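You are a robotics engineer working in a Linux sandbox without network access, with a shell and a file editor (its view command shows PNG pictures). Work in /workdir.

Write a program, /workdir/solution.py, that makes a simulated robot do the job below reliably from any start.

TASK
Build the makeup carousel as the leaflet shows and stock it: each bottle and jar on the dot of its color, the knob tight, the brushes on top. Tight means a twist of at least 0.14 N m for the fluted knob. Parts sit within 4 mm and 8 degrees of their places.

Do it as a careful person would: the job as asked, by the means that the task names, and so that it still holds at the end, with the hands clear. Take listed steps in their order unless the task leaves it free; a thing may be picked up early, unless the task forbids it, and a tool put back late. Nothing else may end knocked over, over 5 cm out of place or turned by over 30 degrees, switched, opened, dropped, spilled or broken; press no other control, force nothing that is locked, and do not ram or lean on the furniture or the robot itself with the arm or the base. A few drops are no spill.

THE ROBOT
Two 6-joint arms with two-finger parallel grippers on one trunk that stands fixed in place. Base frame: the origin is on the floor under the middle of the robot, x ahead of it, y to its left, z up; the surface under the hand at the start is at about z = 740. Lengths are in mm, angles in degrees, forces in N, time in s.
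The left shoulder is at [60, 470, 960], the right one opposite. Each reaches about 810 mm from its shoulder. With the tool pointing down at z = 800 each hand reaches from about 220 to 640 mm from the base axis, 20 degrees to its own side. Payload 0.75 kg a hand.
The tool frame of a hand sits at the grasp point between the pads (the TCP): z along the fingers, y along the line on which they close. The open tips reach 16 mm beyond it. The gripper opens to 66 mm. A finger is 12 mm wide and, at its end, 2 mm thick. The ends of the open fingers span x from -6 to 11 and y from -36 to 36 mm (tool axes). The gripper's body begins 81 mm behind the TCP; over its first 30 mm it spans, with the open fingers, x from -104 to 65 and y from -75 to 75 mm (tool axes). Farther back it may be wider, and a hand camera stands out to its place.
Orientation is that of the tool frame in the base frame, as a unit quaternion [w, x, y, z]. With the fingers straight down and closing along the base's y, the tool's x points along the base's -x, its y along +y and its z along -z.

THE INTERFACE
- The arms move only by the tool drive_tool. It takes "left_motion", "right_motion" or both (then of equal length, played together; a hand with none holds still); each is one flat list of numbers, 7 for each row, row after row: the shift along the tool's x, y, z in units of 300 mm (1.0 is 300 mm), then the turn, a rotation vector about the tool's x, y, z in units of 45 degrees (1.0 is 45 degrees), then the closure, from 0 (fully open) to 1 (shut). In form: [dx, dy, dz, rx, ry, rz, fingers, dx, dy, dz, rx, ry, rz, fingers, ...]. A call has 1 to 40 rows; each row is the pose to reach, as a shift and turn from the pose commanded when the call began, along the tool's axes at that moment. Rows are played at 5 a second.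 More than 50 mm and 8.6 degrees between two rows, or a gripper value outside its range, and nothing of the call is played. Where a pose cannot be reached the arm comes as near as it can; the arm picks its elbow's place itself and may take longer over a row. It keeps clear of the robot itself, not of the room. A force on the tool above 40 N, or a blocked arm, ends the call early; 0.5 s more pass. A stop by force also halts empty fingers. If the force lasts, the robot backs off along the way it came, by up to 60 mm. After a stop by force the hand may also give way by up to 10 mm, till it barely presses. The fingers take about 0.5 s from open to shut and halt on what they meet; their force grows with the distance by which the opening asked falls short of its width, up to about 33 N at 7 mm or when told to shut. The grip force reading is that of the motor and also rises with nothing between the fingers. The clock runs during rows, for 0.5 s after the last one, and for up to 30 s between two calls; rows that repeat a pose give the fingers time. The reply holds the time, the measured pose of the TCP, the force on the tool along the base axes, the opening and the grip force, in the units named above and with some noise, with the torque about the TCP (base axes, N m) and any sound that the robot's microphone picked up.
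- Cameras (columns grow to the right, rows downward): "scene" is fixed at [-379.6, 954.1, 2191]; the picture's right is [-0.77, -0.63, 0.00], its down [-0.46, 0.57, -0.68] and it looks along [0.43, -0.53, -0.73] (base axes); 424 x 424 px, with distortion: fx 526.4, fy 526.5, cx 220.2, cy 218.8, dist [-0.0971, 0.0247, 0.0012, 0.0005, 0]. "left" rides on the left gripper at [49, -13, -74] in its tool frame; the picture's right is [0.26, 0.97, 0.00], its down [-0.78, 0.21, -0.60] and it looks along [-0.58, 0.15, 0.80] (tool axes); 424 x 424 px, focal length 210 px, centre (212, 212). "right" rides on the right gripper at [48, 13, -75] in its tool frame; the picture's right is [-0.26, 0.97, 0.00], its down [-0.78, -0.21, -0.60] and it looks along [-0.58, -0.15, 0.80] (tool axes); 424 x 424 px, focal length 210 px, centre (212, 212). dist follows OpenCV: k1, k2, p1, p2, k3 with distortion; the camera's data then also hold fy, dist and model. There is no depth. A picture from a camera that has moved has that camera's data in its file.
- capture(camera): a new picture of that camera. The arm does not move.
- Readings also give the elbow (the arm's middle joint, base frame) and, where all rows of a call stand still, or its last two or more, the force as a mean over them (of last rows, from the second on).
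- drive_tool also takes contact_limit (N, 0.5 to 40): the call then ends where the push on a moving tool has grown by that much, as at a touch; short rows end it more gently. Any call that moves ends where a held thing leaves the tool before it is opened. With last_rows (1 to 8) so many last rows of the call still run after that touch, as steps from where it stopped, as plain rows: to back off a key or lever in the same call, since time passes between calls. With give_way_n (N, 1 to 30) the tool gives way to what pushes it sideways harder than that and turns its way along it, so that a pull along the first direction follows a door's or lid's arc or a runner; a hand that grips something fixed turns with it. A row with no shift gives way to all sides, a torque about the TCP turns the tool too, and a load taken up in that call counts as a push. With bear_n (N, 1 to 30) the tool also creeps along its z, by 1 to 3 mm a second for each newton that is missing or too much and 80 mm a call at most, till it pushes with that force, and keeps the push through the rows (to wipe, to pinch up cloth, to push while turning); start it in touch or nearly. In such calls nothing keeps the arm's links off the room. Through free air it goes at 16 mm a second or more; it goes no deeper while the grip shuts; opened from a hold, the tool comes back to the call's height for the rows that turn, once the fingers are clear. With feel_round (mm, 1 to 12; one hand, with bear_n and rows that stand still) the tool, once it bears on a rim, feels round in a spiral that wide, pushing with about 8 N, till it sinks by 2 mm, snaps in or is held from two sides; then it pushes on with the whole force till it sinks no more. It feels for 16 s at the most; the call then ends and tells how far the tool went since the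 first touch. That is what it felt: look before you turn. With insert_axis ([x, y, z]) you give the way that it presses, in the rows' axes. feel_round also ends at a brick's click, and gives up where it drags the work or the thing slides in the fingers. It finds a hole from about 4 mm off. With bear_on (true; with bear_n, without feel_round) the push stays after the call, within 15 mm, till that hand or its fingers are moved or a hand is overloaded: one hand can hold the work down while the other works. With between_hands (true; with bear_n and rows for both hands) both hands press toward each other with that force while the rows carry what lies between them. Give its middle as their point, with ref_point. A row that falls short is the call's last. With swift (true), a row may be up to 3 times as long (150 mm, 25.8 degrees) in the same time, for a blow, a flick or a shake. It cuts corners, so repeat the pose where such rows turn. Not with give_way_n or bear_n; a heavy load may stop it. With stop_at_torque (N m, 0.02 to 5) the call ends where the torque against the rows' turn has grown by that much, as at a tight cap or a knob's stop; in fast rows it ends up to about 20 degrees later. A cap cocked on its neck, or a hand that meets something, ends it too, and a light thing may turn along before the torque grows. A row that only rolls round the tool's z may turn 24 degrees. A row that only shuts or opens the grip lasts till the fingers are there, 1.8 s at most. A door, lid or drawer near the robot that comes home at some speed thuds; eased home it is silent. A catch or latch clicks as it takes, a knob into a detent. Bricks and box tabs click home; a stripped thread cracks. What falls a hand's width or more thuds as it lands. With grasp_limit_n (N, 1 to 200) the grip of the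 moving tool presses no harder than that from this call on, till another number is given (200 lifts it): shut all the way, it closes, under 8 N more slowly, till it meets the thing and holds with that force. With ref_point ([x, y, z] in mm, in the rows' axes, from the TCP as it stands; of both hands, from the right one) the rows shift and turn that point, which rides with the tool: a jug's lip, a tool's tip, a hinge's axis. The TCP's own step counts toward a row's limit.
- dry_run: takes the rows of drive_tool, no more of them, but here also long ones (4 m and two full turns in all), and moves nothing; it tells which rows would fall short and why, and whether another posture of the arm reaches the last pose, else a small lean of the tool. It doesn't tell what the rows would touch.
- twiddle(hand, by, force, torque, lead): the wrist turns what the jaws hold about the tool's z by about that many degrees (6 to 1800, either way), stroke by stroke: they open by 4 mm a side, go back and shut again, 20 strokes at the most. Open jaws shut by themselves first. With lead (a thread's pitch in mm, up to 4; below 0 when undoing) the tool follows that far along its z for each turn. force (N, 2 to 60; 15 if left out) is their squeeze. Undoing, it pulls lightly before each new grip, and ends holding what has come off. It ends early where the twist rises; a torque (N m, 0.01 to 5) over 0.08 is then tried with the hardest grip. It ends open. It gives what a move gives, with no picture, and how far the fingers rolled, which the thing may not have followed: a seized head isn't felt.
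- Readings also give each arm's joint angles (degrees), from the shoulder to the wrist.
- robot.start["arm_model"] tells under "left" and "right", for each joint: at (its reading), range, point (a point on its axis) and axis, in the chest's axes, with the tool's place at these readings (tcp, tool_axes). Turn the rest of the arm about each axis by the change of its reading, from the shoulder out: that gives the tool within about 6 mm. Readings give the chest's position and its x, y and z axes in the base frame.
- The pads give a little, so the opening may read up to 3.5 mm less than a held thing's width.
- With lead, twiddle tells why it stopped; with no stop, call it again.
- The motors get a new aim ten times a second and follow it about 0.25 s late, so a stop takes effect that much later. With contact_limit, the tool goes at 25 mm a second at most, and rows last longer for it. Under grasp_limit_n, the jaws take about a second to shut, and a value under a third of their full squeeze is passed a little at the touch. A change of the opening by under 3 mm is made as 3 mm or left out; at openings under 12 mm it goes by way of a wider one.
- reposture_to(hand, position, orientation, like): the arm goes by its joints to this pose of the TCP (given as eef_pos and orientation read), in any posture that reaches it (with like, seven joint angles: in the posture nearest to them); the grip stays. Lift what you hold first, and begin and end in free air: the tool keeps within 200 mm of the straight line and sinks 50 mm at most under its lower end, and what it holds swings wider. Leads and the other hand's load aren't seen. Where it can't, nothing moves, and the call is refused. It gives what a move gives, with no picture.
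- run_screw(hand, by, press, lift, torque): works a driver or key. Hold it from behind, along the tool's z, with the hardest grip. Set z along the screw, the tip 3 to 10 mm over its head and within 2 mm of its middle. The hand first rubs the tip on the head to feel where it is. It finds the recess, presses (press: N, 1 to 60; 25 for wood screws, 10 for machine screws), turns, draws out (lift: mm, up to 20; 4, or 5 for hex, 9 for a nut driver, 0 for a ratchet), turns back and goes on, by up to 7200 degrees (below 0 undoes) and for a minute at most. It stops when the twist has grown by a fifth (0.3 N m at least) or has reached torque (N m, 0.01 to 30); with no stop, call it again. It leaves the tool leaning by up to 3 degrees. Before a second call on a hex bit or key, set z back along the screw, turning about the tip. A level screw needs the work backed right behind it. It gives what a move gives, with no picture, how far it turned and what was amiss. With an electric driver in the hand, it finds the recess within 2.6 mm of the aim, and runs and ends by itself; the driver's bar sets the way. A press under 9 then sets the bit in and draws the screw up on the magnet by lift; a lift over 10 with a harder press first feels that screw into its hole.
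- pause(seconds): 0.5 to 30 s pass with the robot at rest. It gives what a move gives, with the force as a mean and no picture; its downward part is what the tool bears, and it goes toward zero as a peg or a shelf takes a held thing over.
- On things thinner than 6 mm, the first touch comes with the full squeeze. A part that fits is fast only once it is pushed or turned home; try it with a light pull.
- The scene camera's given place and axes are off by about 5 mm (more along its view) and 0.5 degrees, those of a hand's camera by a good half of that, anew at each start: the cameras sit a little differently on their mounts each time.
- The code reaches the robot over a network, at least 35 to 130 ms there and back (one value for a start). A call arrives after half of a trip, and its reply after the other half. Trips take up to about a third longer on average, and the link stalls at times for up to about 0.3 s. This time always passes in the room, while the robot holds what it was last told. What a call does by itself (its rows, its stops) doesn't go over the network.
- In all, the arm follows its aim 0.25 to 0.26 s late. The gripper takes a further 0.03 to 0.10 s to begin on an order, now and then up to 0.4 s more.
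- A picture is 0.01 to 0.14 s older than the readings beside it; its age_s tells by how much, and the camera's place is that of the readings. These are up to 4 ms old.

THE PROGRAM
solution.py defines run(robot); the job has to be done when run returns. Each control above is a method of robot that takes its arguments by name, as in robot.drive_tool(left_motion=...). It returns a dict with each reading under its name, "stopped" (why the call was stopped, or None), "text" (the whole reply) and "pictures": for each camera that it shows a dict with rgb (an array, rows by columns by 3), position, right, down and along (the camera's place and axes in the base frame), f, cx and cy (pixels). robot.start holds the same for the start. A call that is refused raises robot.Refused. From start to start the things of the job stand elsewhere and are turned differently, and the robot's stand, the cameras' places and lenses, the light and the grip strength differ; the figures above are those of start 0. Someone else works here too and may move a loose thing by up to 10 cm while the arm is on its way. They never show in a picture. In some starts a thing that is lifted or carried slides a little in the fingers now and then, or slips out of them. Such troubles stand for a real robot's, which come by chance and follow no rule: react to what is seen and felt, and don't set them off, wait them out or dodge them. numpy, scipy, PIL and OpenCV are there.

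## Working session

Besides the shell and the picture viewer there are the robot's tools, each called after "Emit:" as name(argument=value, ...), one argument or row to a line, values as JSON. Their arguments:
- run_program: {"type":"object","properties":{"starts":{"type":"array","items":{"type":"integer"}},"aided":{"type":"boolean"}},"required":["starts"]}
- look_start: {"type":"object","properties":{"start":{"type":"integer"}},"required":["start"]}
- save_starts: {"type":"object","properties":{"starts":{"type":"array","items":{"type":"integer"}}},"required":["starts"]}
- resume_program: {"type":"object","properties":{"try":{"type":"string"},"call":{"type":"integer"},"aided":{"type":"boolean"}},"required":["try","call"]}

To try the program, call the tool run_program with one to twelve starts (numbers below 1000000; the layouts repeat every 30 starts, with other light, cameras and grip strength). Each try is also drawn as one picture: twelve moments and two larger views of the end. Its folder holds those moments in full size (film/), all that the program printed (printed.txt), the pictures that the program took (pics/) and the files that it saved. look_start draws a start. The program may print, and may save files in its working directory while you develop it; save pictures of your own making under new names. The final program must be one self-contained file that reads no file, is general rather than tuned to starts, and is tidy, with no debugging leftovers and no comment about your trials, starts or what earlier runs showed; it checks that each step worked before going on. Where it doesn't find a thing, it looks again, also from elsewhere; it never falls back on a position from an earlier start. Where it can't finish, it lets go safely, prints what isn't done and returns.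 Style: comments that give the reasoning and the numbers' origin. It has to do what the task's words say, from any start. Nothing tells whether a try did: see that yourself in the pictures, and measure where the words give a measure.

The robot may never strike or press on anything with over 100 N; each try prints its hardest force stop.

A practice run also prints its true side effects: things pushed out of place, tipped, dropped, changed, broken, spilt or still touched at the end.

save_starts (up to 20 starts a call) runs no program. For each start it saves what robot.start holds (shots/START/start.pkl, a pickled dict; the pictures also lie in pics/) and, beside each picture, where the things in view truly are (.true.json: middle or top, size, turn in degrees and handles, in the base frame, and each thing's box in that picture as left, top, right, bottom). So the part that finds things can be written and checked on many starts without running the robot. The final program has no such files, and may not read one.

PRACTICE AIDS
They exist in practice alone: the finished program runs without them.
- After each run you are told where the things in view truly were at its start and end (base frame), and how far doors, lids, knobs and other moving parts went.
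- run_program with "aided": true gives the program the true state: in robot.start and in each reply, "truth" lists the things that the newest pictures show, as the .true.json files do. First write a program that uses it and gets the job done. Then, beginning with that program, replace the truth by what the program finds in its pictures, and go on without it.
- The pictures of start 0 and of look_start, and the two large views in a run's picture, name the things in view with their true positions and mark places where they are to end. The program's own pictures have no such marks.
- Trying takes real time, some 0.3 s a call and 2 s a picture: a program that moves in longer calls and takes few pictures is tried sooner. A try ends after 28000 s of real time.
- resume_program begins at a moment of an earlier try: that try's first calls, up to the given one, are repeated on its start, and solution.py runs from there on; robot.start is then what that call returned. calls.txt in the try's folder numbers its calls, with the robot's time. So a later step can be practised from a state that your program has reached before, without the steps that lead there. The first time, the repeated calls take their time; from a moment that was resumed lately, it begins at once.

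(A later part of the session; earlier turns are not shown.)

```bash
cd /workdir; cat src/a_head.py src/b_shape.py src/c_parts.py src/d_view.py
```

```text
"""Builds and stocks the makeup carousel.

Units are mm, degrees and N. Poses are 4x4 matrices in the base frame unless a name says
otherwise; a part's own frame has its origin in the middle of its underside, z up.
"""
import collections
import contextlib
import functools
import itertools

import cv2
import numpy as np
from scipy.optimize import linear_sum_assignment
from scipy.spatial.transform import Rotation

TABLE_Z = 740.0
UP = np.array([0.0, 0.0, 1.0])


# ------------------------------------------------------------------------------ geometry

def turn(axis, degrees):
    """Rotation matrix about axis 0, 1 or 2."""
    c, s = np.cos(np.radians(degrees)), np.sin(np.radians(degrees))
    i, j = (axis + 1) % 3, (axis + 2) % 3
    R = np.eye(3)
    R[i, i], R[i, j], R[j, i], R[j, j] = c, -s, s, c
    return R


def pose(position=(0, 0, 0), R=None):
    T = np.eye(4)
    T[:3, 3] = position
    if R is not None:
        T[:3, :3] = R
    return T


def upright(x, y, z, yaw=0.0):
    return pose((x, y, z), turn(2, yaw))


def inverse(T):
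    return pose(-T[:3, :3].T @ T[:3, 3], T[:3, :3].T)


def carry(T, points):
    return np.asarray(points, float) @ T[:3, :3].T + T[:3, 3]


def nudge(d):
    """The pose for a shift d[:3] and a rotation vector d[3:] in degrees."""
    return pose(d[:3], cv2.Rodrigues(np.radians(np.asarray(d[3:], float)))[0])


def offset(A, B):
    """The d for which A @ nudge(d) is B."""
    D = inverse(A) @ B
    return np.r_[D[:3, 3], Rotation.from_matrix(D[:3, :3]).as_rotvec(degrees=True)]


def transfer(T):
    """The matrix that turns a nudge of the frame T into the same nudge of the frame T is given in."""
    R, (x, y, z) = T[:3, :3], np.radians(T[:3, 3])
    return np.block([[R, np.array([[0, -z, y], [z, 0, -x], [-y, x, 0]]) @ R], [np.zeros((3, 3)), R]])


def firmness(spreads, about=np.eye(4)):
    """Inverse covariance of a part's pose, from six spreads that hold in the frame `about` of it."""
    A = transfer(inverse(about)) / np.array(spreads, float)[:, None]
    return A.T @ A


def shifted(T, by):
    return pose(by) @ T


def yaw_of(T):
    return np.degrees(np.arctan2(T[1, 0], T[0, 0]))


def lean_of(T):
    return np.degrees(np.arccos(np.clip(T[2, 2], -1, 1)))


def wrap(angle, period=360.0):
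    return (angle + period / 2) % period - period / 2


def heading(v):
    return np.degrees(np.arctan2(v[1], v[0]))


def norm(v):
    return float(np.linalg.norm(v))


def unit(v):
    v = np.asarray(v, float)
    return v / np.maximum(np.linalg.norm(v, axis=-1, keepdims=True), 1e-9)


# -------------------------------------------------------------------------------- shapes

# What is known of the colour on the inner side of an edge, as a direction in RGB.
CUES = collections.defaultdict(lambda: (0, 0, 0), white=(1, 1, 1), black=(-1, -1, -1), red=(1, -1, 0),
                               pink=(1, -1, 0), teal=(-1, 1, 0), blue=(-1, 0, 1), purple=(0, -1, 1),
                               **dict.fromkeys(("gold", "yellow", "tan", "brown", "bristle"), (1, 0, -1)))


class Shape:
    """A part as the camera sees it: points on its edges, and painted solids that can hide them."""

    def __init__(self, spacing=1.93):
        self.spacing = spacing
        self.marks = np.zeros((0, 9))   # point, tangent (the inner side on its left), cue
        self.flanks = []
        self.solids = []

    def _mark(self, points, tangents, paint):
        columns = np.broadcast_arrays(points, tangents, np.array(CUES[paint], float))
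        self.marks = np.vstack([self.marks, np.hstack(columns)])

    def line(self, a, b, paint=None):
        a, b = np.array(a, float), np.array(b, float)
        n = max(1, round(norm(b - a) / self.spacing))
        self._mark(a + np.outer((np.arange(n) + 0.5) / n, b - a), unit(b - a), paint)

    def loop(self, corners, z, paint=None, hole=False):
        corners = list(corners[::-1] if hole else corners)
        for a, b in zip(corners, corners[1:] + corners[:1]):
            self.line((*a, z), (*b, z), paint)

    def circle(self, r, z, paint=None, at=(0, 0), hole=False):
        n = max(10, round(2 * np.pi * r / self.spacing))
        a = np.arange(n) * 2 * np.pi / n
        ring = np.c_[np.cos(a), np.sin(a), 0 * a]
        self._mark(ring * r + (*at, z), np.cross(UP, ring) * (-1 if hole else 1), paint)

    def flank(self, r0, z0, r1, z1, paint=None, at=(0, 0)):
        """The outline of a cone's or cylinder's side, which moves with the viewpoint."""
        self.flanks.append((r0, z0, r1, z1, CUES[paint], np.array([*at, 0.0])))

    def solid(self, paint, outer, bore=None):
        self.solids.append((paint, outer, bore))

    def barrel(self, paint, r, z0, z1, at=(0, 0), bore=None):
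        self.flank(r, z0, r, z1, paint, at)
        self.solid(paint, prism(polygon(r, at), z0, z1), bore and prism(polygon(bore * 1.01, at), z0 - 1, z1 + 1))

    def block(self, paint, corners, z0, z1):
        self.loop(corners, z1)
        for c in corners:
            self.line((*c, z0), (*c, z1))
        self.solid(paint, prism(corners, z0, z1))

    def edges(self, eye):
        """All edge points for a viewpoint in the part's frame, hidden ones included."""
        marks, below = [self.marks], None
        for r0, z0, r1, z1, cue, at in self.flanks:
            e = eye - at
            slope = (r1 - r0) / (z1 - z0)
            spread = np.arccos(np.clip((r0 + slope * (e[2] - z0)) / max(norm(e[:2]), 1e-6), -1, 1))
            n = max(1, round((z1 - z0) / self.spacing))
            t = (np.arange(n)[:, None] + 0.5) / n
            for way in (1, -1):
                angle = np.arctan2(e[1], e[0]) + way * spread
                out = np.array([np.cos(angle), np.sin(angle), 0])
                a, b = at + out * r0 + UP * z0, at + out * r1 + UP * z1
                # Seen from inside the cone's shadow, the side has no outline.
                tangent = unit(b - a) * way * (0.15 < spread < np.pi - 0.15)
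                marks.append(np.hstack(np.broadcast_arrays(a + t * (b - a), tangent, np.array(cue, float))))
                if below and below[:2] == (r0, z0):   # between two sides, it runs along their ridge
                    angles = np.arctan2(e[1], e[0]) + way * np.arange(below[2], spread, self.spacing / r0)
                    ring = np.c_[np.cos(angles), np.sin(angles), 0 * angles]
                    marks.append(np.c_[at + ring * r0 + UP * z0, np.cross(UP, ring), np.tile(cue, (len(ring), 1))])
            below = (r1, z1, spread)
        return np.vstack(marks)

    def cast(self, points, eye, margin=0.0):
        """For each point, the solid that the eye sees on the way to it (-1 for none) and how far
        that is along the way from the point (0) to the eye (1)."""
        which, where = np.full(len(points), -1), np.zeros(len(points))
        for k, (_, outer, bore) in enumerate(self.solids):
            near, far = crossing(outer, points, eye, -margin)
            i = np.flatnonzero(far > near)
            if bore is not None and len(i):
                enter, leave = crossing(bore, points[i], eye, margin)
                far[i] = np.where(leave < far[i], far[i], np.minimum(enter, far[i]))
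            seen = far > np.maximum(near, where)
            which[seen], where[seen] = k, far[seen]
        return which, where

    def hides(self, points, eye):
        return self.cast(points, eye, 0.2)[0] >= 0

    def distance(self, points):
        """How far each point lies outside the part, at the least."""
        return np.min([outside(outer, points) if bore is None else
                       np.maximum(outside(outer, points), -outside(bore, points))
                       for _, outer, bore in self.solids], 0)


def polygon(r, at=(0, 0)):
    n = 24 if r < 40 else 48
    a = np.arange(n) * 2 * np.pi / n
    return np.c_[np.cos(a), np.sin(a)] * r + at


def rectangle(length, width, at=(0, 0), yaw=0):
    corners = np.array([(-1, -1), (1, -1), (1, 1), (-1, 1)]) * (length / 2, width / 2) + at
    return corners @ turn(2, yaw)[:2, :2].T


def prism(corners, z0, z1, R=np.eye(3)):
    """A convex prism as rows (normal, distance) of its faces; corners run anticlockwise."""
    corners = np.asarray(corners, float)
    sides = unit(np.roll(corners, -1, 0) - corners)
    normals = np.c_[sides[:, 1], -sides[:, 0], 0 * sides[:, 0]]
    distances = np.r_[(normals[:, :2] * corners).sum(1), z1, -z0]
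    return np.c_[np.vstack([normals, UP, -UP]) @ R.T, distances]


def outside(faces, points):
    return (points @ faces[:, :3].T - faces[:, 3]).max(1)


def crossing(faces, points, eye, margin):
    """From where to where (0 to 1) the way from each point to the eye is inside a convex solid."""
    start = points @ faces[:, :3].T - faces[:, 3] - margin
    fall = start - (faces[:, :3] @ eye - faces[:, 3] - margin)
    t = start / np.where(np.abs(fall) < 1e-9, 1e-9, fall)
    entering = fall > -1e-9
    return np.where(entering, t, 0).max(1).clip(0), np.where(entering, 1, t).min(1).clip(None, 1)


# --------------------------------------------------------------------------------- parts
# All sizes were measured in close-up pictures of the hand cameras.

def foot_shape():
    s = Shape(2.93)
    s.circle(72.5, 14)
    s.circle(74.8, 10, "gold")
    s.solid("gold", prism(polygon(72.5), 0, 14))
    s.barrel("steel", 8, 14, 49)
    s.circle(5.4, 52)
    return s


def ring_shape():
    s = Shape()
    s.barrel("steel", 28, 0, 12, bore=8.55)
    s.circle(28, 0)
    s.circle(28, 12)
    s.circle(8.55, 12, hole=True)
    return s


# The turntable's pockets: the middle, the kind of thing that fits, and the pocket's turn.
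POCKETS = [((36.55, 72.6), "jar"), ((72.6, 36.55), "jar"), ((72.6, -36.55), "lacquer"), ((36.55, -72.6), "lacquer"),
           ((-54.1, -56.0), "perfume"), ((-36.55, 72.6), "foundation"), ((-72.6, 36.55), "foundation")]
FLOOR, POCKET_TOP = 5.0, 19.0   # heights on the turntable


def turntable_shape():
    s = Shape(2.93)
    s.circle(113, 20.2, "white")
    s.circle(109.25, 20.2, "white", hole=True)
    s.solid("white", prism(polygon(113), 0, 20.2), prism(polygon(109.9), FLOOR - 0.5, 99))
    for at, kind in POCKETS:
        if kind in ("jar", "lacquer"):
            inner, outer = (20.65, 23.75) if kind == "jar" else (15.5, 18.65)
            s.circle(outer, POCKET_TOP, "white", at)
            s.circle(inner, POCKET_TOP - 1, "white", at, hole=True)
            outer, inner = polygon(outer, at), polygon(inner * 1.01, at)
        else:
            sizes = ((48.0, 25.3), (55.0, 32.8)) if kind == "perfume" else ((29.3, 29.3), (36.9, 36.9))
            inner, outer = (rectangle(*size, at) for size in sizes)
            s.loop(outer, POCKET_TOP, "white")
            s.loop(inner, POCKET_TOP - 1, "white", hole=True)
        s.solid("white", prism(outer, FLOOR, POCKET_TOP), prism(inner, 0, 99))
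        s.circle(10.8, FLOOR + 0.3, "black", at)
    for yaw, y in itertools.product(range(0, 360, 90), (4.8, -4.8)):
        wall = rectangle(24.5, 1.85, (97.2, y), yaw)
        s.loop(wall, 20.3, "white")
        s.solid("white", prism(wall, FLOOR, 20.3))
    s.loop(rectangle(24, 24), 36.2)
    s.solid("white", prism(rectangle(24, 24), FLOOR, 36.2))
    return s


def jar_shape(paint):
    s = Shape()
    s.barrel(paint, 19.9, 3, 28.5)
    s.circle(19.9, 3, paint)
    s.circle(19.8, 28.5)
    s.barrel(None, 20.1, 28.5, 39.5)   # the lid's side mirrors whatever is near
    s.solid("steel", prism(polygon(20.1), 39.5, 40))
    s.circle(20.1, 40)
    return s


def lacquer_shape(paint):
    s = Shape()
    s.barrel(paint, 15, 1, 37)
    s.circle(15, 1, paint)
    s.circle(15, 37)
    s.solid(paint, prism(polygon(11), 37, 40))
    s.barrel("black", 8.08, 41.7, 74)
    s.circle(8.08, 41.7, "black")
    s.circle(8.08, 74)
    return s


def bottle_shape(paint, length, width, shoulder, cap, top):
    s = Shape()
    s.block(paint, rectangle(length, width), 1, shoulder)
    s.loop(rectangle(length, width), 1, paint)
    s.barrel(cap, 9.2, shoulder, top)
    s.circle(9.2, top)
    return s


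def column_shape():
    s = Shape()
    s.block("white", rectangle(32, 32), 0, 102.3)
    s.loop(rectangle(32, 32), 0)
    s.block("white", rectangle(16, 16), 102.3, 106.3)
    s.barrel("steel", 4, 106.3, 122)
    s.circle(4, 122)
    for yaw, y in itertools.product(range(0, 360, 90), (3.9, -3.9)):
        s.block("white", rectangle(7, 3.2, (19.5, y), yaw), 0, 98)
    return s


PLATE = np.array([(-44, 0), (44, 0), (44, 50), (7.9, 100), (-44, 100)], float)   # x and z; tall side at -x


def add_divider(s, T=np.eye(4)):
    for y in (-2, 2):
        corners = carry(T, np.insert(PLATE, 1, y, axis=1))
        for a, b in zip(corners, np.roll(corners, -1, 0)):
            s.line(a, b)
    faces = prism(PLATE, -2, 2, T[:3, :3] @ turn(0, 90))
    faces[:, 3] += faces[:, :3] @ T[:3, 3]
    s.solid("pink", faces)
    return s


RACK_SLOTS = [upright(0, 42 - 28 * i, 4, 180 * i) for i in range(4)]


def rack_shape(dividers=()):
    s = Shape(2.93)
    s.block("rack", rectangle(104.3, 116.4), 0, 19.75)
    s.loop(rectangle(104.3, 116.4), 0)
    for T in dividers:
        add_divider(s, T)
    return s


CUPS = [47.2 * turn(2, 45 + 90 * i)[:2, 0] for i in range(4)]
DECK_FLOOR = 7.5


def deck_shape():
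    s = Shape(2.93)
    s.circle(69.5, 1, "pink")
    s.circle(69.5, DECK_FLOOR)
    s.loop(rectangle(16.8, 16.8), DECK_FLOOR, hole=True)
    s.solid("pink", prism(polygon(69.5), 0, DECK_FLOOR), prism(rectangle(16.8, 16.8), -1, 9))
    for at in CUPS:
        s.barrel("pink", 15.3, DECK_FLOOR, 20, at, bore=12.6)
        s.circle(14.8, 20.3, at=at)
        s.circle(12.6, 20.3, at=at, hole=True)
    return s


def knob_shape():
    s = Shape(1.47)
    s.barrel(None, 8.7, 0, 20.7)   # the hub and the flutes mirror whatever is near
    s.circle(8.7, 0)
    s.barrel(None, 14.8, 20.7, 34)
    s.circle(14.8, 20.7)
    s.solid("gold", prism(polygon(11.9), 34, 36.7))
    s.circle(11.9, 36.7)
    return s


def brush_shape():
    s = Shape()
    s.barrel("black", 11.5, 1.2, 30.7)
    s.circle(11.5, 1.2, "black")
    s.barrel(None, 11.8, 30.7, 41.3)   # the ferrule mirrors whatever is near
    s.circle(11.8, 30.7)
    s.circle(11.9, 41.3)
    head = ((11.5, 41.3), (15.9, 56), (17.3, 61.5), (14.9, 68.5))
    for low, high in zip(head, head[1:]):
        s.flank(*low, *high, "bristle")
    s.circle(*head[-1])
    for r, z0, z1 in ((11.5, 41.3, 48), (13.5, 48, 56), (15.9, 56, 65), (14.9, 65, 68.5)):
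        s.solid("bristle", prism(polygon(r), z0, z1))
    return s


# A finger's corners in the tool's frame, y counted from half the gap: the four of its tip,
# then the same four at its root (near the camera or far, inner or outer).
FINGER = np.array([(7.1, 0.6, 17.1), (-2.8, 0.6, 17.1), (7.1, 3.6, 17.1), (-2.8, 3.6, 17.1),
                   (23, 7.9, -54), (-29, 7.9, -54), (20.6, 36.7, -54), (-29, 30, -54)])


def fingers(gap):
    return [(FINGER + (0, gap / 2, 0)) * (1, way, 1) for way in (1, -1)]


def fingers_shape(gap):
    """The edges with which the open fingers stand out against the room."""
    s = Shape(1.47)
    for way, c in zip((1, -1), fingers(gap)):
        run = [c[2] + 0.38 * (c[6] - c[2]), c[2], c[0], c[1], c[1] + 0.8 * (c[5] - c[1])][::way]
        for a, b in zip(run, run[1:]):
            if norm(a - b) > 5:
                s.line(a, b, "black")
    return s


@functools.cache
def hand_balls(side, gap):
    """Balls (middle and radius, in the tool's frame) that fill a hand, up to its wrist."""
    share = np.linspace(0, 1, 12)[:, None, None] ** 1.5
    edges = np.vstack([(c[:4] + share * (c[4:] - c[:4])).reshape(-1, 3) for c in fingers(gap)])
    body = ([(0, y, -83, 23) for y in np.linspace(-56, 56, 7)]   # the rail
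            + [(x, way * (gap / 2 + 20), -54, 17) for x in (-12, 8) for way in (1, -1)]   # the fingers' roots
            + [(54, 13 * MIRROR[side], -80, 16), (-80, -8, -120, 28), (-80, 8, -120, 28)]   # cameras
            + [(0, 0, z, 38) for z in (-125, -160, -200)])
    return np.vstack([np.c_[edges, np.zeros(len(edges))], body])


# ------------------------------------------------------------------------------ pictures

FAINTEST_EDGE = 4.0   # grey levels a pixel: about twice what the grain makes
EDGE_NOISE = 0.8      # px; neighbouring points err together, so more than one point's scatter

# Each paint's log(R/G), log(B/G) and log brightness, less those of the table top, which takes
# out a camera's cast and exposure.
GREY = np.array([0.09, 0.11])
PAINTS = {"table": (0, 0, -0.05), "white": (0.09, 0.11, 0.1), "steel": (0.09, 0.12, 0.1), "black": (0.09, 0.08, -1.2),
          "gold": (0.29, -0.33, -0.1), "pink": (0.37, 0.16, 0), "rack": (0.17, 0.14, -0.2),
          "red": (0.95, 0.12, -0.6), "purple": (0.37, 0.68, -0.45), "yellow": (0.21, -0.6, -0.4),
          "teal": (-0.52, 0.04, -0.55), "blue": (-0.25, 0.41, -0.15), "tan": (0.27, -0.145, -0.1),
          "brown": (0.43, -0.23, -0.7), "bristle": (0.38, -0.08, -0.4)}

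# A fitted pose, its inverse covariance, the share of the visible outline that lies on edges,
# and the share of the outline that is visible.
Fit = collections.namedtuple("Fit", "T info match visible")


def evidence(fit):
    """How much speaks for a fit. About a quarter of any outline finds edges by chance."""
    return fit.visible * (fit.match - 0.25)


def tint(rgb):
    logs = np.log(np.asarray(rgb, np.float32) + 4)
    return np.stack([logs[..., 0] - logs[..., 1], logs[..., 2] - logs[..., 1], logs.mean(-1)], -1)


def likeness(tints, paint):
    """From 0 to 1, how well tints (relative to the table's) go with a paint."""
    if paint == "ground":   # the table, or the robot's black plate behind it
        return np.maximum(likeness(tints, "table"), 0.6 * likeness(tints, "black"))
    ideal = np.array(PAINTS[paint], np.float32)
    off = tints - ideal
    if paint == "black":
        return np.clip((-0.5 - tints[..., 2]) / 0.4, 0, 1) * (np.abs(off[..., :2]).max(-1) < 0.25)
    # Gloss, shade and blur change a paint's saturation and brightness much more than its hue.
    depth = norm(ideal[:2] - GREY)
    x, y = unit(ideal[:2] - GREY) if depth > 0.05 else (1, 0)
    miss = (((off[..., 0] * x + off[..., 1] * y) / (0.04 + 0.45 * depth ** 1.5)) ** 2
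            + ((off[..., 1] * x - off[..., 0] * y) / (0.04 + 0.07 * depth)) ** 2 + (off[..., 2] / 0.6) ** 2)
    return 1 / (1 + (miss / 2) ** 2)


class Picture:
    """One picture of a hand camera, with the arm's calibration and its joint readings then."""

    def __init__(self, data, calibration, q):
        self.data, self.calibration, self.q = data, calibration, q
        self.rgb = np.asarray(data["rgb"], np.float32)
        self.focal = data["f"]
        # The given centre counts from the picture's corner, arrays from the first pixel's middle.
        self.centre = np.array([data["cx"], data["cy"]]) - 0.5
        self.smooth = cv2.GaussianBlur(self.rgb, (0, 0), 0.6)
        self.soft = cv2.GaussianBlur(self.rgb, (0, 0), 1.0)
        self.open = np.ones(self.rgb.shape[:2], bool)

    @property
    def camera(self):
        return self.calibration.tool(self.q) @ self.calibration.mount()

    def slopes(self):
        return np.stack([cv2.Sobel(self.soft, -1, 1, 0), cv2.Sobel(self.soft, -1, 0, 1)], -1) / 8

    def tints(self):
        tints = tint(self.soft)
        red, blue = tints[..., 0], tints[..., 1]
        green = self.open & (np.abs(red + blue + 0.25) < 0.12) & (np.abs(red - blue - 0.08) < 0.32)
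        tints -= np.median(tints[green], 0) if green.sum() > 500 else np.float32((-0.04, -0.2, 4.85))
        # An overexposed pixel has lost the camera's cast along with its colour.
        tints[(self.soft.min(-1) > 215) & (self.soft.max(-1) > 243)] = PAINTS["white"]
        return tints

    def cover_fingers(self, gap):
        covered = np.zeros(self.open.shape, np.uint8)
        covered[-40:] = 1   # the gripper's rail
        for corners in fingers(gap):
            pixels = self.project(carry(inverse(self.calibration.mount()), corners))
            cv2.fillConvexPoly(covered, cv2.convexHull(np.rint(pixels).astype(np.int32)), 1)
        self.open = cv2.dilate(covered, np.ones((5, 5), np.uint8)) == 0

    def project(self, points):
        return points[..., :2] / np.maximum(points[..., 2:], 1.0) * self.focal + self.centre

    def rays(self, pixels):
        flat = (np.asarray(pixels, float) - self.centre) / self.focal
        return np.concatenate([flat, np.ones_like(flat[..., :1])], -1)

    def shows(self, pixels):
        i = np.rint(pixels).astype(int)
        size = np.array(self.open.shape[::-1])
        inside = ((i >= 3) & (i < size - 3)).all(-1)
        i = np.clip(i, 0, size - 1)
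        return inside & self.open[i[..., 1], i[..., 0]]

    def sample(self, pixels, layer=None):
        pixels = pixels.astype(np.float32)
        return cv2.remap(self.smooth if layer is None else layer, pixels[..., 0], pixels[..., 1],
                         cv2.INTER_CUBIC, borderMode=cv2.BORDER_REPLICATE)

    def outline(self, marks, T):
        """Pixels and inward normals of edge points of a part at T (in the camera's frame)."""
        points = carry(T, marks[:, :3])
        pixels = self.project(points)
        run = self.project(points + marks[:, 3:6] @ T[:3, :3].T) - pixels
        return pixels, unit(run)[:, ::-1] * (1, -1), np.linalg.norm(run, axis=1) * points[:, 2] / self.focal

    def visible(self, shape, T, others=(), most=4000):
        """Which of a shape's edge points this picture shows; others are (shape, pose) in the way."""
        eye = inverse(T)[:3, 3]
        marks = shape.edges(eye)
        marks = marks[::1 + len(marks) // most]
        pixels, _, length = self.outline(marks, T)
        seen = self.shows(pixels) & (length > 0.12) & (carry(T, marks[:, :3])[:, 2] > 15)
        for other, where in [(shape, T), *others]:
            i = np.flatnonzero(seen)
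            back = inverse(where)
            seen[i] = ~other.hides(carry(back @ T, marks[i, :3]), back[:3, 3])
        return marks, seen

    def edge_strength(self, pixels, normals, cues, steps):
        """Colour slope across each edge at the given steps along its normal."""
        along = normals[:, ::-1] * (1, -1)
        grid = pixels[:, None] + np.r_[steps[0] - 0.5, steps, steps[-1] + 0.5][:, None] * normals[:, None]
        colour = sum(self.sample(grid + k * along[:, None]) for k in (-1, 0, 1)) / 3
        slope = colour[:, 2:] - colour[:, :-2]
        agrees = (slope * cues[:, None]).sum(-1) >= 0
        return np.linalg.norm(slope, axis=-1) * agrees

    def nearest_edges(self, pixels, normals, cues, reach):
        """How far along each normal the likeliest edge lies, and its strength (0 for none)."""
        steps = np.arange(-np.ceil(reach) - 0.5, np.ceil(reach) + 0.6, 0.5)
        s = self.edge_strength(pixels, normals, cues, steps)
        before, here, after = s[:, :-2], s[:, 1:-1], s[:, 2:]
        peak = (here >= before) & (here > after) & (here > FAINTEST_EDGE)
        merit = peak * np.sqrt(here) * np.exp(-0.5 * (steps[1:-1] / (0.6 * reach)) ** 2)
        row, k = np.arange(len(s)), merit.argmax(1)
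        a, b, c = before[row, k], here[row, k], after[row, k]
        fine = np.clip(0.25 * (a - c) / np.minimum(a - 2 * b + c, -1e-6), -0.25, 0.25)
        return steps[1:-1][k] + fine, b * peak[row, k]

    def fit(self, shape, T, prior, others=(), reaches=(4, 3, 2.5, 2, 1.5, 1.5), start=None):
        """Slides a shape onto the picture's edges; prior is the firmness of the expected pose T."""
        expected, T = T, T if start is None else start
        for i, reach in enumerate(reaches):
            if i % 3 == 0:
                marks, seen = self.visible(shape, T, others)
                marks = marks[seen]
            if len(marks) < 12:
                return Fit(T, np.zeros((6, 6)), 0.0, 0.0)
            pixels, normals, _ = self.outline(marks, T)
            gaps, strength = self.nearest_edges(pixels, normals, marks[:, 6:], reach)
            points = carry(T, marks[:, :3])
            pull = np.c_[normals, -(normals * points[:, :2]).sum(1) / points[:, 2]] * self.focal / points[:, 2:]
            pull = pull @ T[:3, :3]
            J = np.c_[pull, np.radians(np.cross(marks[:, :3], pull))]
            step, back = np.zeros(6), offset(T, expected)
            for _ in range(3):
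                miss = gaps - J @ step
                weight = np.minimum(strength / 15, 1) / (1 + (miss * 4 / reach) ** 2) / EDGE_NOISE ** 2
                info = J.T @ (J * weight[:, None])
                step = np.linalg.solve(info + prior, J.T @ (weight * gaps) + prior @ back)
            T = T @ nudge(step)
        return Fit(T, info, float(np.mean((strength > 0) & (np.abs(miss) < 0.9))), len(marks) / len(seen))

    def search(self, shape, guesses, span, others=()):
        """Slides each guess by up to span pixels onto the most edges. Returns (score, pose) of each."""
        results = []
        for T in guesses:
            marks, seen = self.visible(shape, T, others, most=400)
            marks = marks[seen]
            if len(marks) < 12:
                results.append((0.0, T))
                continue
            pixels, normals, _ = self.outline(marks, T)
            grid = np.rint(pixels).astype(int)[:, :, None] + np.arange(-span, span + 1)
            grid = np.clip(grid, 0, len(self.rgb) - 1)
            slope = np.einsum("nvuck,nk->nvuc", self.slopes[grid[:, 1, :, None], grid[:, 0, None, :]], normals)
            agrees = np.einsum("nvuc,nc->nvu", slope, marks[:, 6:]) >= 0
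            score = (np.minimum(np.linalg.norm(slope, axis=-1), 12) * agrees).mean(0)
            v, u = np.unravel_index(score.argmax(), score.shape)
            results.append((score.max(), self.slid(T, pixels.mean(0), (u - span, v - span))))
        return results

    def slid(self, T, pixel, by):
        """The pose T, swung about the camera so that its picture moves by so many pixels."""
        swing = np.cross(unit(self.rays(pixel)), unit(self.rays(np.add(pixel, by))))
        return nudge(np.r_[0, 0, 0, np.degrees(swing)]) @ T
```

```bash
cd /workdir; cat src/e_kin.py src/f_cal.py src/g_arm.py
```

```text
# ---------------------------------------------------------------------------- kinematics

# Link sizes as robot.start["arm_model"] gives them. Joints are counted as on the right arm;
# the left one's waist and rolls run the other way.
SHOULDER = {"left": np.array([60.0, 470.0, 960.0]), "right": np.array([60.0, -470.0, 960.0])}
MIRROR = {"left": -1, "right": 1}
UPPER_ARM, FOREARM, HAND = np.array([59.55, 0.0, 300.0]), 300.0, 199.8
CRANK = np.degrees(np.arctan2(UPPER_ARM[0], UPPER_ARM[2]))
POINTING_DOWN = np.diag([-1.0, 1.0, -1.0])


def chain(side, q):
    """The tool's pose for six joint angles, and a point and the axis of each joint."""
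    waist = turn(2, q[0])
    upper = waist @ turn(1, q[1])
    fore = upper @ turn(1, q[2])
    rolled = fore @ turn(2, q[3])
    R = rolled @ turn(1, q[4]) @ turn(2, q[5])
    shoulder = SHOULDER[side]
    elbow = shoulder + upper @ UPPER_ARM
    wrist = elbow + fore[:, 2] * FOREARM
    return (pose(wrist + R[:, 2] * HAND, R), np.array([shoulder, shoulder, elbow, wrist, wrist, wrist]),
            np.array([UP, waist[:, 1], waist[:, 1], fore[:, 2], rolled[:, 1], R[:, 2]]))


def jacobian(side, q):
    """Shift and turn of the tool, in its own axes, for a degree of each joint."""
    T, points, axes = chain(side, q)
    R = T[:3, :3]
    return np.hstack([np.radians(np.cross(axes, T[:3, 3] - points)) @ R, axes @ R]).T


def solve_joints(side, T):
    """Joint angles (elbow up, wrist bent forward) for a tool pose, or None beyond the reach."""
    wrist = T[:3, 3] - T[:3, 2] * HAND - SHOULDER[side]
    upper = norm(UPPER_ARM)
    cosine = (wrist @ wrist - upper ** 2 - FOREARM ** 2) / (2 * upper * FOREARM)
    if abs(cosine) > 1:
        return None
    bend = np.arccos(cosine)
    rise = np.arctan2(norm(wrist[:2]), wrist[2]) - np.arctan2(FOREARM * np.sin(bend), upper + FOREARM * cosine)
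    q = [heading(wrist), np.degrees(rise) - CRANK, np.degrees(bend) + CRANK]
    M = (turn(2, q[0]) @ turn(1, q[1] + q[2])).T @ T[:3, :3]
    return np.array(q + [heading(M[:2, 2]), lean_of(M), heading((-M[2, 0], M[2, 1]))])


def strain(q):
    """How awkward a posture is: 0 well inside the joints' ranges, infinite outside them."""
    if q is None:
        return np.inf
    # The limits keep some degrees for corrections, and keep off the straight elbow and wrist.
    room = np.minimum(q - (-100, -95, 27, -100, 8, -160), (130, 69.2, 165, 100, 120, 160) - q)
    return np.inf if room.min() < 0 else float((np.clip(1 - room / (10, 11, 30, 60, 30, 30), 0, 1) ** 2).sum())


def read_joints(side, reply):
    """Joint angles from a reply: those given to 0.1 degrees, sharpened by the tool's pose."""
    s = MIRROR[side]
    q = np.array(reply[side + "_joint angles"])[[0, 1, 3, 4, 5, 6]] * (s, 1, 1, s, 1, s)
    w, x, y, z = reply[side + "_orientation"]
    T = pose(reply[side + "_eef_pos"], Rotation.from_quat([x, y, z, w]).as_matrix())
    weight = 1 / np.array([0.1, 0.1, 0.1, 0.06, 0.06, 0.06])
    A = np.vstack([jacobian(side, q) * weight[:, None], np.eye(6) / 0.04])
    b = np.r_[offset(chain(side, q)[0], T) * weight, np.zeros(6)]
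    return q + np.linalg.lstsq(A, b, rcond=None)[0]


def gravity_load(side, q, mass=0.0):
    """Rough torque (N m) of the links' weight, and of a held mass (kg), on each joint."""
    T, points, axes = chain(side, q)
    weights = [(1, 0.8, 0.35 * points[1] + 0.65 * points[2]), (2, 0.75, (points[2] + points[3]) / 2),
               (5, 0.8, carry(T, (-10, 0, -110))), (5, mass, T[:3, 3])]
    torque = np.zeros(6)
    for last, kilos, centre in weights:
        arm = centre - points[:last + 1]
        torque[:last + 1] += kilos * 9.81e-3 * (arm[:, 0] * axes[:last + 1, 1] - arm[:, 1] * axes[:last + 1, 0])
    return torque


def camera_mount(side):
    """A hand camera's nominal pose in the tool's frame."""
    s = MIRROR[side]
    along, right = unit((-0.5765, -0.1526 * s, 0.8027)), unit((-0.2555 * s, 0.9668, 0))
    right = unit(right - along * (right @ along))
    return pose((48.22, 12.78 * s, -74.5), np.stack([right, np.cross(along, right), along], 1))


# --------------------------------------------------------------------------- calibration

class Calibration:
    """How an arm truly lies, given its readings.

    The values are six joint offsets, six flex rates (degrees per N m of weight) and the camera's
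    displacement on its mount. Their spreads follow from the stated errors: some degrees at the
    fingertips, and a good half of 5 mm and 0.5 degrees for the mount.
    """
    SPREAD = np.array([1.5, 0.7, 1.0, 3.0, 1.5, 1.5, 1e-3, 0.04, 0.2, 0.3, 0.3, 1e-3, 4, 3, 5, 0.3, 0.3, 0.3])

    def __init__(self, side):
        self.side = side
        self.values = np.zeros(18)

    def true_joints(self, q, mass=0.0):
        return q + self.values[:6] + self.values[6:12] * gravity_load(self.side, q, mass)

    def tool(self, q, mass=0.0):
        return chain(self.side, self.true_joints(q, mass))[0]

    def mount(self):
        return nudge(self.values[12:]) @ camera_mount(self.side)

    def reading_for(self, T, mass=0.0):
        """The joint readings at which the tool truly lies at T, or None."""
        q = solve_joints(self.side, T)
        if q is None:
            return None
        rough = q - self.values[:6]
        return rough - self.values[6:12] * gravity_load(self.side, rough, mass)

    def sensitivity(self, q):
        """The camera's nudge, in the tool's frame, for a unit of each value."""
        J = jacobian(self.side, self.true_joints(q))
        return np.hstack([J, J * gravity_load(self.side, q), np.eye(6)])


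# What a camera saw: the arm's calibration and joint readings, a key for the part (None for the
# arm's own fingers), and the part's fit in the camera's frame.
Sighting = collections.namedtuple("Sighting", "calibration q key fit")
ON_TABLE = (300, 300, 0.4, 0.2, 0.2, 60)   # spreads of a part that stands on the table


def adjust(sightings, places):
    """Solves for the arms' calibrations and the places of the parts (a dict of poses) together."""
    owners = list(dict.fromkeys(s.calibration for s in sightings))
    column = {c: 18 * i for i, c in enumerate(owners)}
    column.update({key: 18 * len(owners) + 6 * i for i, key in enumerate(places)})
    size = 18 * len(owners) + 6 * len(places)
    level = {key: upright(*T[:2, 3], T[2, 3], yaw_of(T)) for key, T in places.items()}
    for tolerance in (1e3, 100, 30, 10, 10):
        H, g, misses = np.zeros((size, size)), np.zeros(size), []
        for c in owners:
            i = slice(column[c], column[c] + 18)
            H[i, i], g[i] = np.diag(c.SPREAD ** -2.0), -c.values / c.SPREAD ** 2
        for key, T in places.items():
            i = slice(column[key], column[key] + 6)
            H[i, i] = firmness(ON_TABLE)
            g[i] = H[i, i] @ offset(T, level[key])
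        for c, q, key, fit in sightings:
            J = np.zeros((6, size))
            in_tool = np.eye(4) if key is None else inverse(c.tool(q)) @ places[key]
            if key is None:
                J[:, column[c] + 12:column[c] + 18] = -np.eye(6)
            else:
                J[:, column[c]:column[c] + 18] = -transfer(inverse(in_tool)) @ c.sensitivity(q)
                J[:, column[key]:column[key] + 6] = np.eye(6)
            # Even a perfect fit leaves the readings' noise, about 0.3 mm and 0.08 degrees, and
            # blur falsifies a part's size, and with it its distance and lean, a little.
            noise = np.linalg.inv(firmness((0.3, 0.3, 0.3, 0.08, 0.08, 0.08), inverse(fit.T)))
            if key is not None:
                ray = np.r_[0.015 * inverse(fit.T)[:3, 3], 0, 0, 0]
                noise += np.outer(ray, ray) + np.diag([0, 0, 0, 0.3, 0.3, 0])
            info = np.linalg.solve(np.eye(6) + fit.info @ noise, fit.info)
            miss = offset(inverse(c.mount()) @ in_tool, fit.T)
            misses.append(miss @ info @ miss)
            info = info / (1 + misses[-1] / tolerance)
            H += J.T @ info @ J
            g += J.T @ info @ miss
        step = np.linalg.solve(H, g)
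        for c in owners:
            c.values += step[column[c]:column[c] + 18]
        for key in places:
            places[key] = places[key] @ nudge(step[column[key]:column[key] + 6])
    return np.array(misses)



# -------------------------------------------------------------------------------- motion

OPEN = 66.0
PAD = np.array([1.5, 0.0, 8.0])   # the middle of the pads, in the tool's frame
STIFFNESS = np.array([0.75, 4.6, 4.0, 1.4, 0.65, 0.18])   # N m for a degree between aim and reading
# Friction: by how many degrees each joint's aim leads its reading at rest (row 0), while it
# moves up (row 1) and while it moves down (row -1), and how much a short move of it scatters.
LEAD = np.array([[0, -0.15, 0, 0, 0, 0], [0.1, 0.95, 0.45, 0.35, 0.22, 0.2], [-0.1, 0.15, -0.45, -0.35, -0.22, -0.2]])
SHOULDER_LEAD = (0, -0.1, -0.22)   # in the same rows: what each N m of the arm's own weight adds
SHOULDER_LIMIT = 11.6   # N m of weight; under more, the shoulder does not rise
SCATTER = np.array([0.06, 0.15, 0.15, 0.2, 0.13, 0.15])


class Trouble(Exception):
    """A step did not work; the message says how."""


class Arm:
    """One arm. It takes true poses, and makes up for its readings' errors and its friction."""

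    def __init__(self, robot, side):
        self.robot, self.side = robot, side
        self.calibration = Calibration(side)
        self.closure = 0.0
        self.held = None
        self.note(robot.start)
        self.aim = self.q.copy()
        self.bias = np.zeros(6)   # what the last moves needed on top of LEAD

    def note(self, reply):
        self.reply = reply
        self.q = read_joints(self.side, reply)
        self.gap = reply[self.side + "_finger_gap"]

    @property
    def T(self):
        return self.calibration.tool(self.q)

    @property
    def mass(self):
        return self.held.kind.mass if self.held else 0.0

    def balls(self, q, gap):
        """Balls that fill the hand and the forearm."""
        T, joints, _ = chain(self.side, self.calibration.true_joints(q))
        hand = hand_balls(self.side, round(gap))
        forearm = np.c_[np.linspace(joints[3], joints[2], 8), np.full(8, 40)]
        return np.vstack([np.c_[carry(T, hand[:, :3]), hand[:, 3]], forearm])

    def reading_for(self, T):
        q = self.calibration.reading_for(T)
        if q is None:
            raise Trouble("the %s arm cannot reach there" % self.side)
        return q

    def lead(self, q, ways):
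        weight = gravity_load(self.side, q)
        lead = LEAD[ways, np.arange(6)] + self.bias - (gravity_load(self.side, q, self.mass) - weight) / STIFFNESS
        lead[1] = min(lead[1] + SHOULDER_LEAD[ways[1]] * weight[1], 69.8 - q[1])   # its range ends at 70
        return lead

    def play(self, aims, **options):
        """Plays joint aims as rows. Returns False if the robot ended the call early."""
        # Within the limits for a row. Under a heavy load, haste reads as a force and stops the call.
        steps, longest = [self.aim], 40 if self.mass < 0.2 else 16
        for aim in aims:
            d = offset(chain(self.side, steps[-1])[0], chain(self.side, aim)[0])
            rolls = np.array_equal(steps[-1][:5], aim[:5])
            n = 1 + int(max(norm(d[:3]) / longest, norm(d[3:]) / (16 if rolls else 7.5)))
            steps += list(np.linspace(steps[-1], aim, n + 1)[1:])
        # Twenty rows turn by less than half a circle, so their rotation vectors stay unambiguous.
        for first in range(1, len(steps), 20):
            start, batch = chain(self.side, self.aim)[0], steps[first:first + 20]
            rows = [np.r_[offset(start, chain(self.side, aim)[0]) / np.repeat((300, 45), 3), self.closure]
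                    for aim in batch]
            self.note(self.robot.drive_tool(**{self.side + "_motion": np.ravel(rows).tolist()}, **options))
            if self.reply["stopped"] or "out of reach" in self.reply["text"]:
                self.take_aim()
                return False
            self.aim = batch[-1]
        return True

    def take_aim(self):
        """Rows count from the commanded pose. Where a call has left that unknown, this sets it."""
        self.aim = self.q.copy()
        reading = [self.reply[self.side + name] for name in ("_eef_pos", "_orientation", "_joint angles")]
        with contextlib.suppress(self.robot.Refused):
            self.note(self.robot.reposture_to(hand=self.side, **dict(zip(("position", "orientation", "like"), reading))))

    @property
    def grips(self):
        # The pads give by up to 3.5 mm, and by 1.3 mm on the thin dividers.
        return self.held is not None and self.gap > max(self.held.kind.grip.width - 5, 1.2)

    def track(self, readings, free=True):
        """Leads the joints through a list of readings. In free air, it learns from how they follow."""
        aims, before, ways, runs = [], self.q, np.zeros(6, int), np.zeros(6)
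        for q in readings:
            step = np.where(np.abs(q - before) > 0.03, q - before, 0)
            runs = np.where(step * ways < 0, 0, runs) + np.abs(step)
            ways = np.where(step != 0, np.sign(step).astype(int), ways)
            before = before + step
            aims.append(q + self.lead(q, ways))
        finished = self.play(aims + aims[-1:])
        if self.held and not self.grips:
            raise Trouble("the %s slipped out of the fingers" % self.held.name)
        if not finished:
            raise Trouble("the %s arm was stopped" % self.side)
        if free:
            self.bias += 0.5 * np.clip(readings[-1] - self.q, -1, 1) * (ways != 0)

    def straight(self, A, B, step):
        """Readings along the straight way between two poses, with a gentle start and end."""
        d = offset(A, B)
        n = 2 + int(1.5 * max(norm(d[:3]) / step, norm(d[3:]) / 7))
        return [self.reading_for(A @ nudge(d * share)) for share in eased(n)]

    def line(self, T, step=25, free=True):
        self.track(self.straight(self.T, T, step), free)

    def settle(self, T, point, spreads, tries=8):
        """Corrects until a point that rides with the tool is where it would be with the tool at T,
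        to within spreads (shifts and turns in the base's axes). Returns the miss in their units."""
        frame = pose(point, T[:3, :3].T)
        for attempt in range(tries + 1):
            miss = offset(self.T @ frame, T @ frame) / spreads
            if norm(miss) < 1 or attempt == tries:
                return norm(miss)
            J = transfer(inverse(frame)) @ jacobian(self.side, self.q) / np.array(spreads)[:, None]
            # Each joint that moves adds its scatter, so as few as possible are to move.
            offers = []
            for chosen in itertools.product((0, 1), repeat=6):
                A = J * chosen
                step = np.linalg.solve(A.T @ A + np.eye(6) / 4, A.T @ miss)
                offers.append((norm(miss - A @ step) ** 2 + norm(A * SCATTER) ** 2, step))
            self.track([self.q + min(offers[1:], key=lambda offer: offer[0])[1]])

    def roll(self, angle):
        """Rolls the wrist to an angle. Returns the twist (N m) that it then bears, going by its lag."""
        for step in np.linspace(self.aim[5], angle, 2 + int(abs(angle - self.aim[5]) / 160))[1:]:
            if not self.play([np.r_[self.aim[:5], step]] * 2):
                raise Trouble("the %s wrist was stopped" % self.side)
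        return (self.aim[5] - self.q[5] - LEAD[1, 5]) * STIFFNESS[5]

    def open_to(self, gap):
        if abs(self.closure - (1 - min(gap, OPEN) / OPEN)) > 0.01:
            self.closure = 1 - min(gap, OPEN) / OPEN
            self.play([self.aim] * 2)

    def shut(self, force=200):
        self.closure = 1.0
        self.play([self.aim] * 2, grasp_limit_n=force)

    def look(self):
        picture = Picture(self.robot.capture(camera=self.side)["pictures"][self.side], self.calibration, self.q)
        picture.cover_fingers(self.gap)
        return picture


def eased(n):
    return (1 - np.cos(np.pi * np.arange(1, n + 1) / n)) / 2


def swing(a, b):
    """Readings between two postures, by the joints."""
    n = 2 + int(1.5 * np.max(np.abs(b - a) / (4, 4, 5, 7, 7, 7)))
    return [a + (b - a) * share for share in eased(n)]
```

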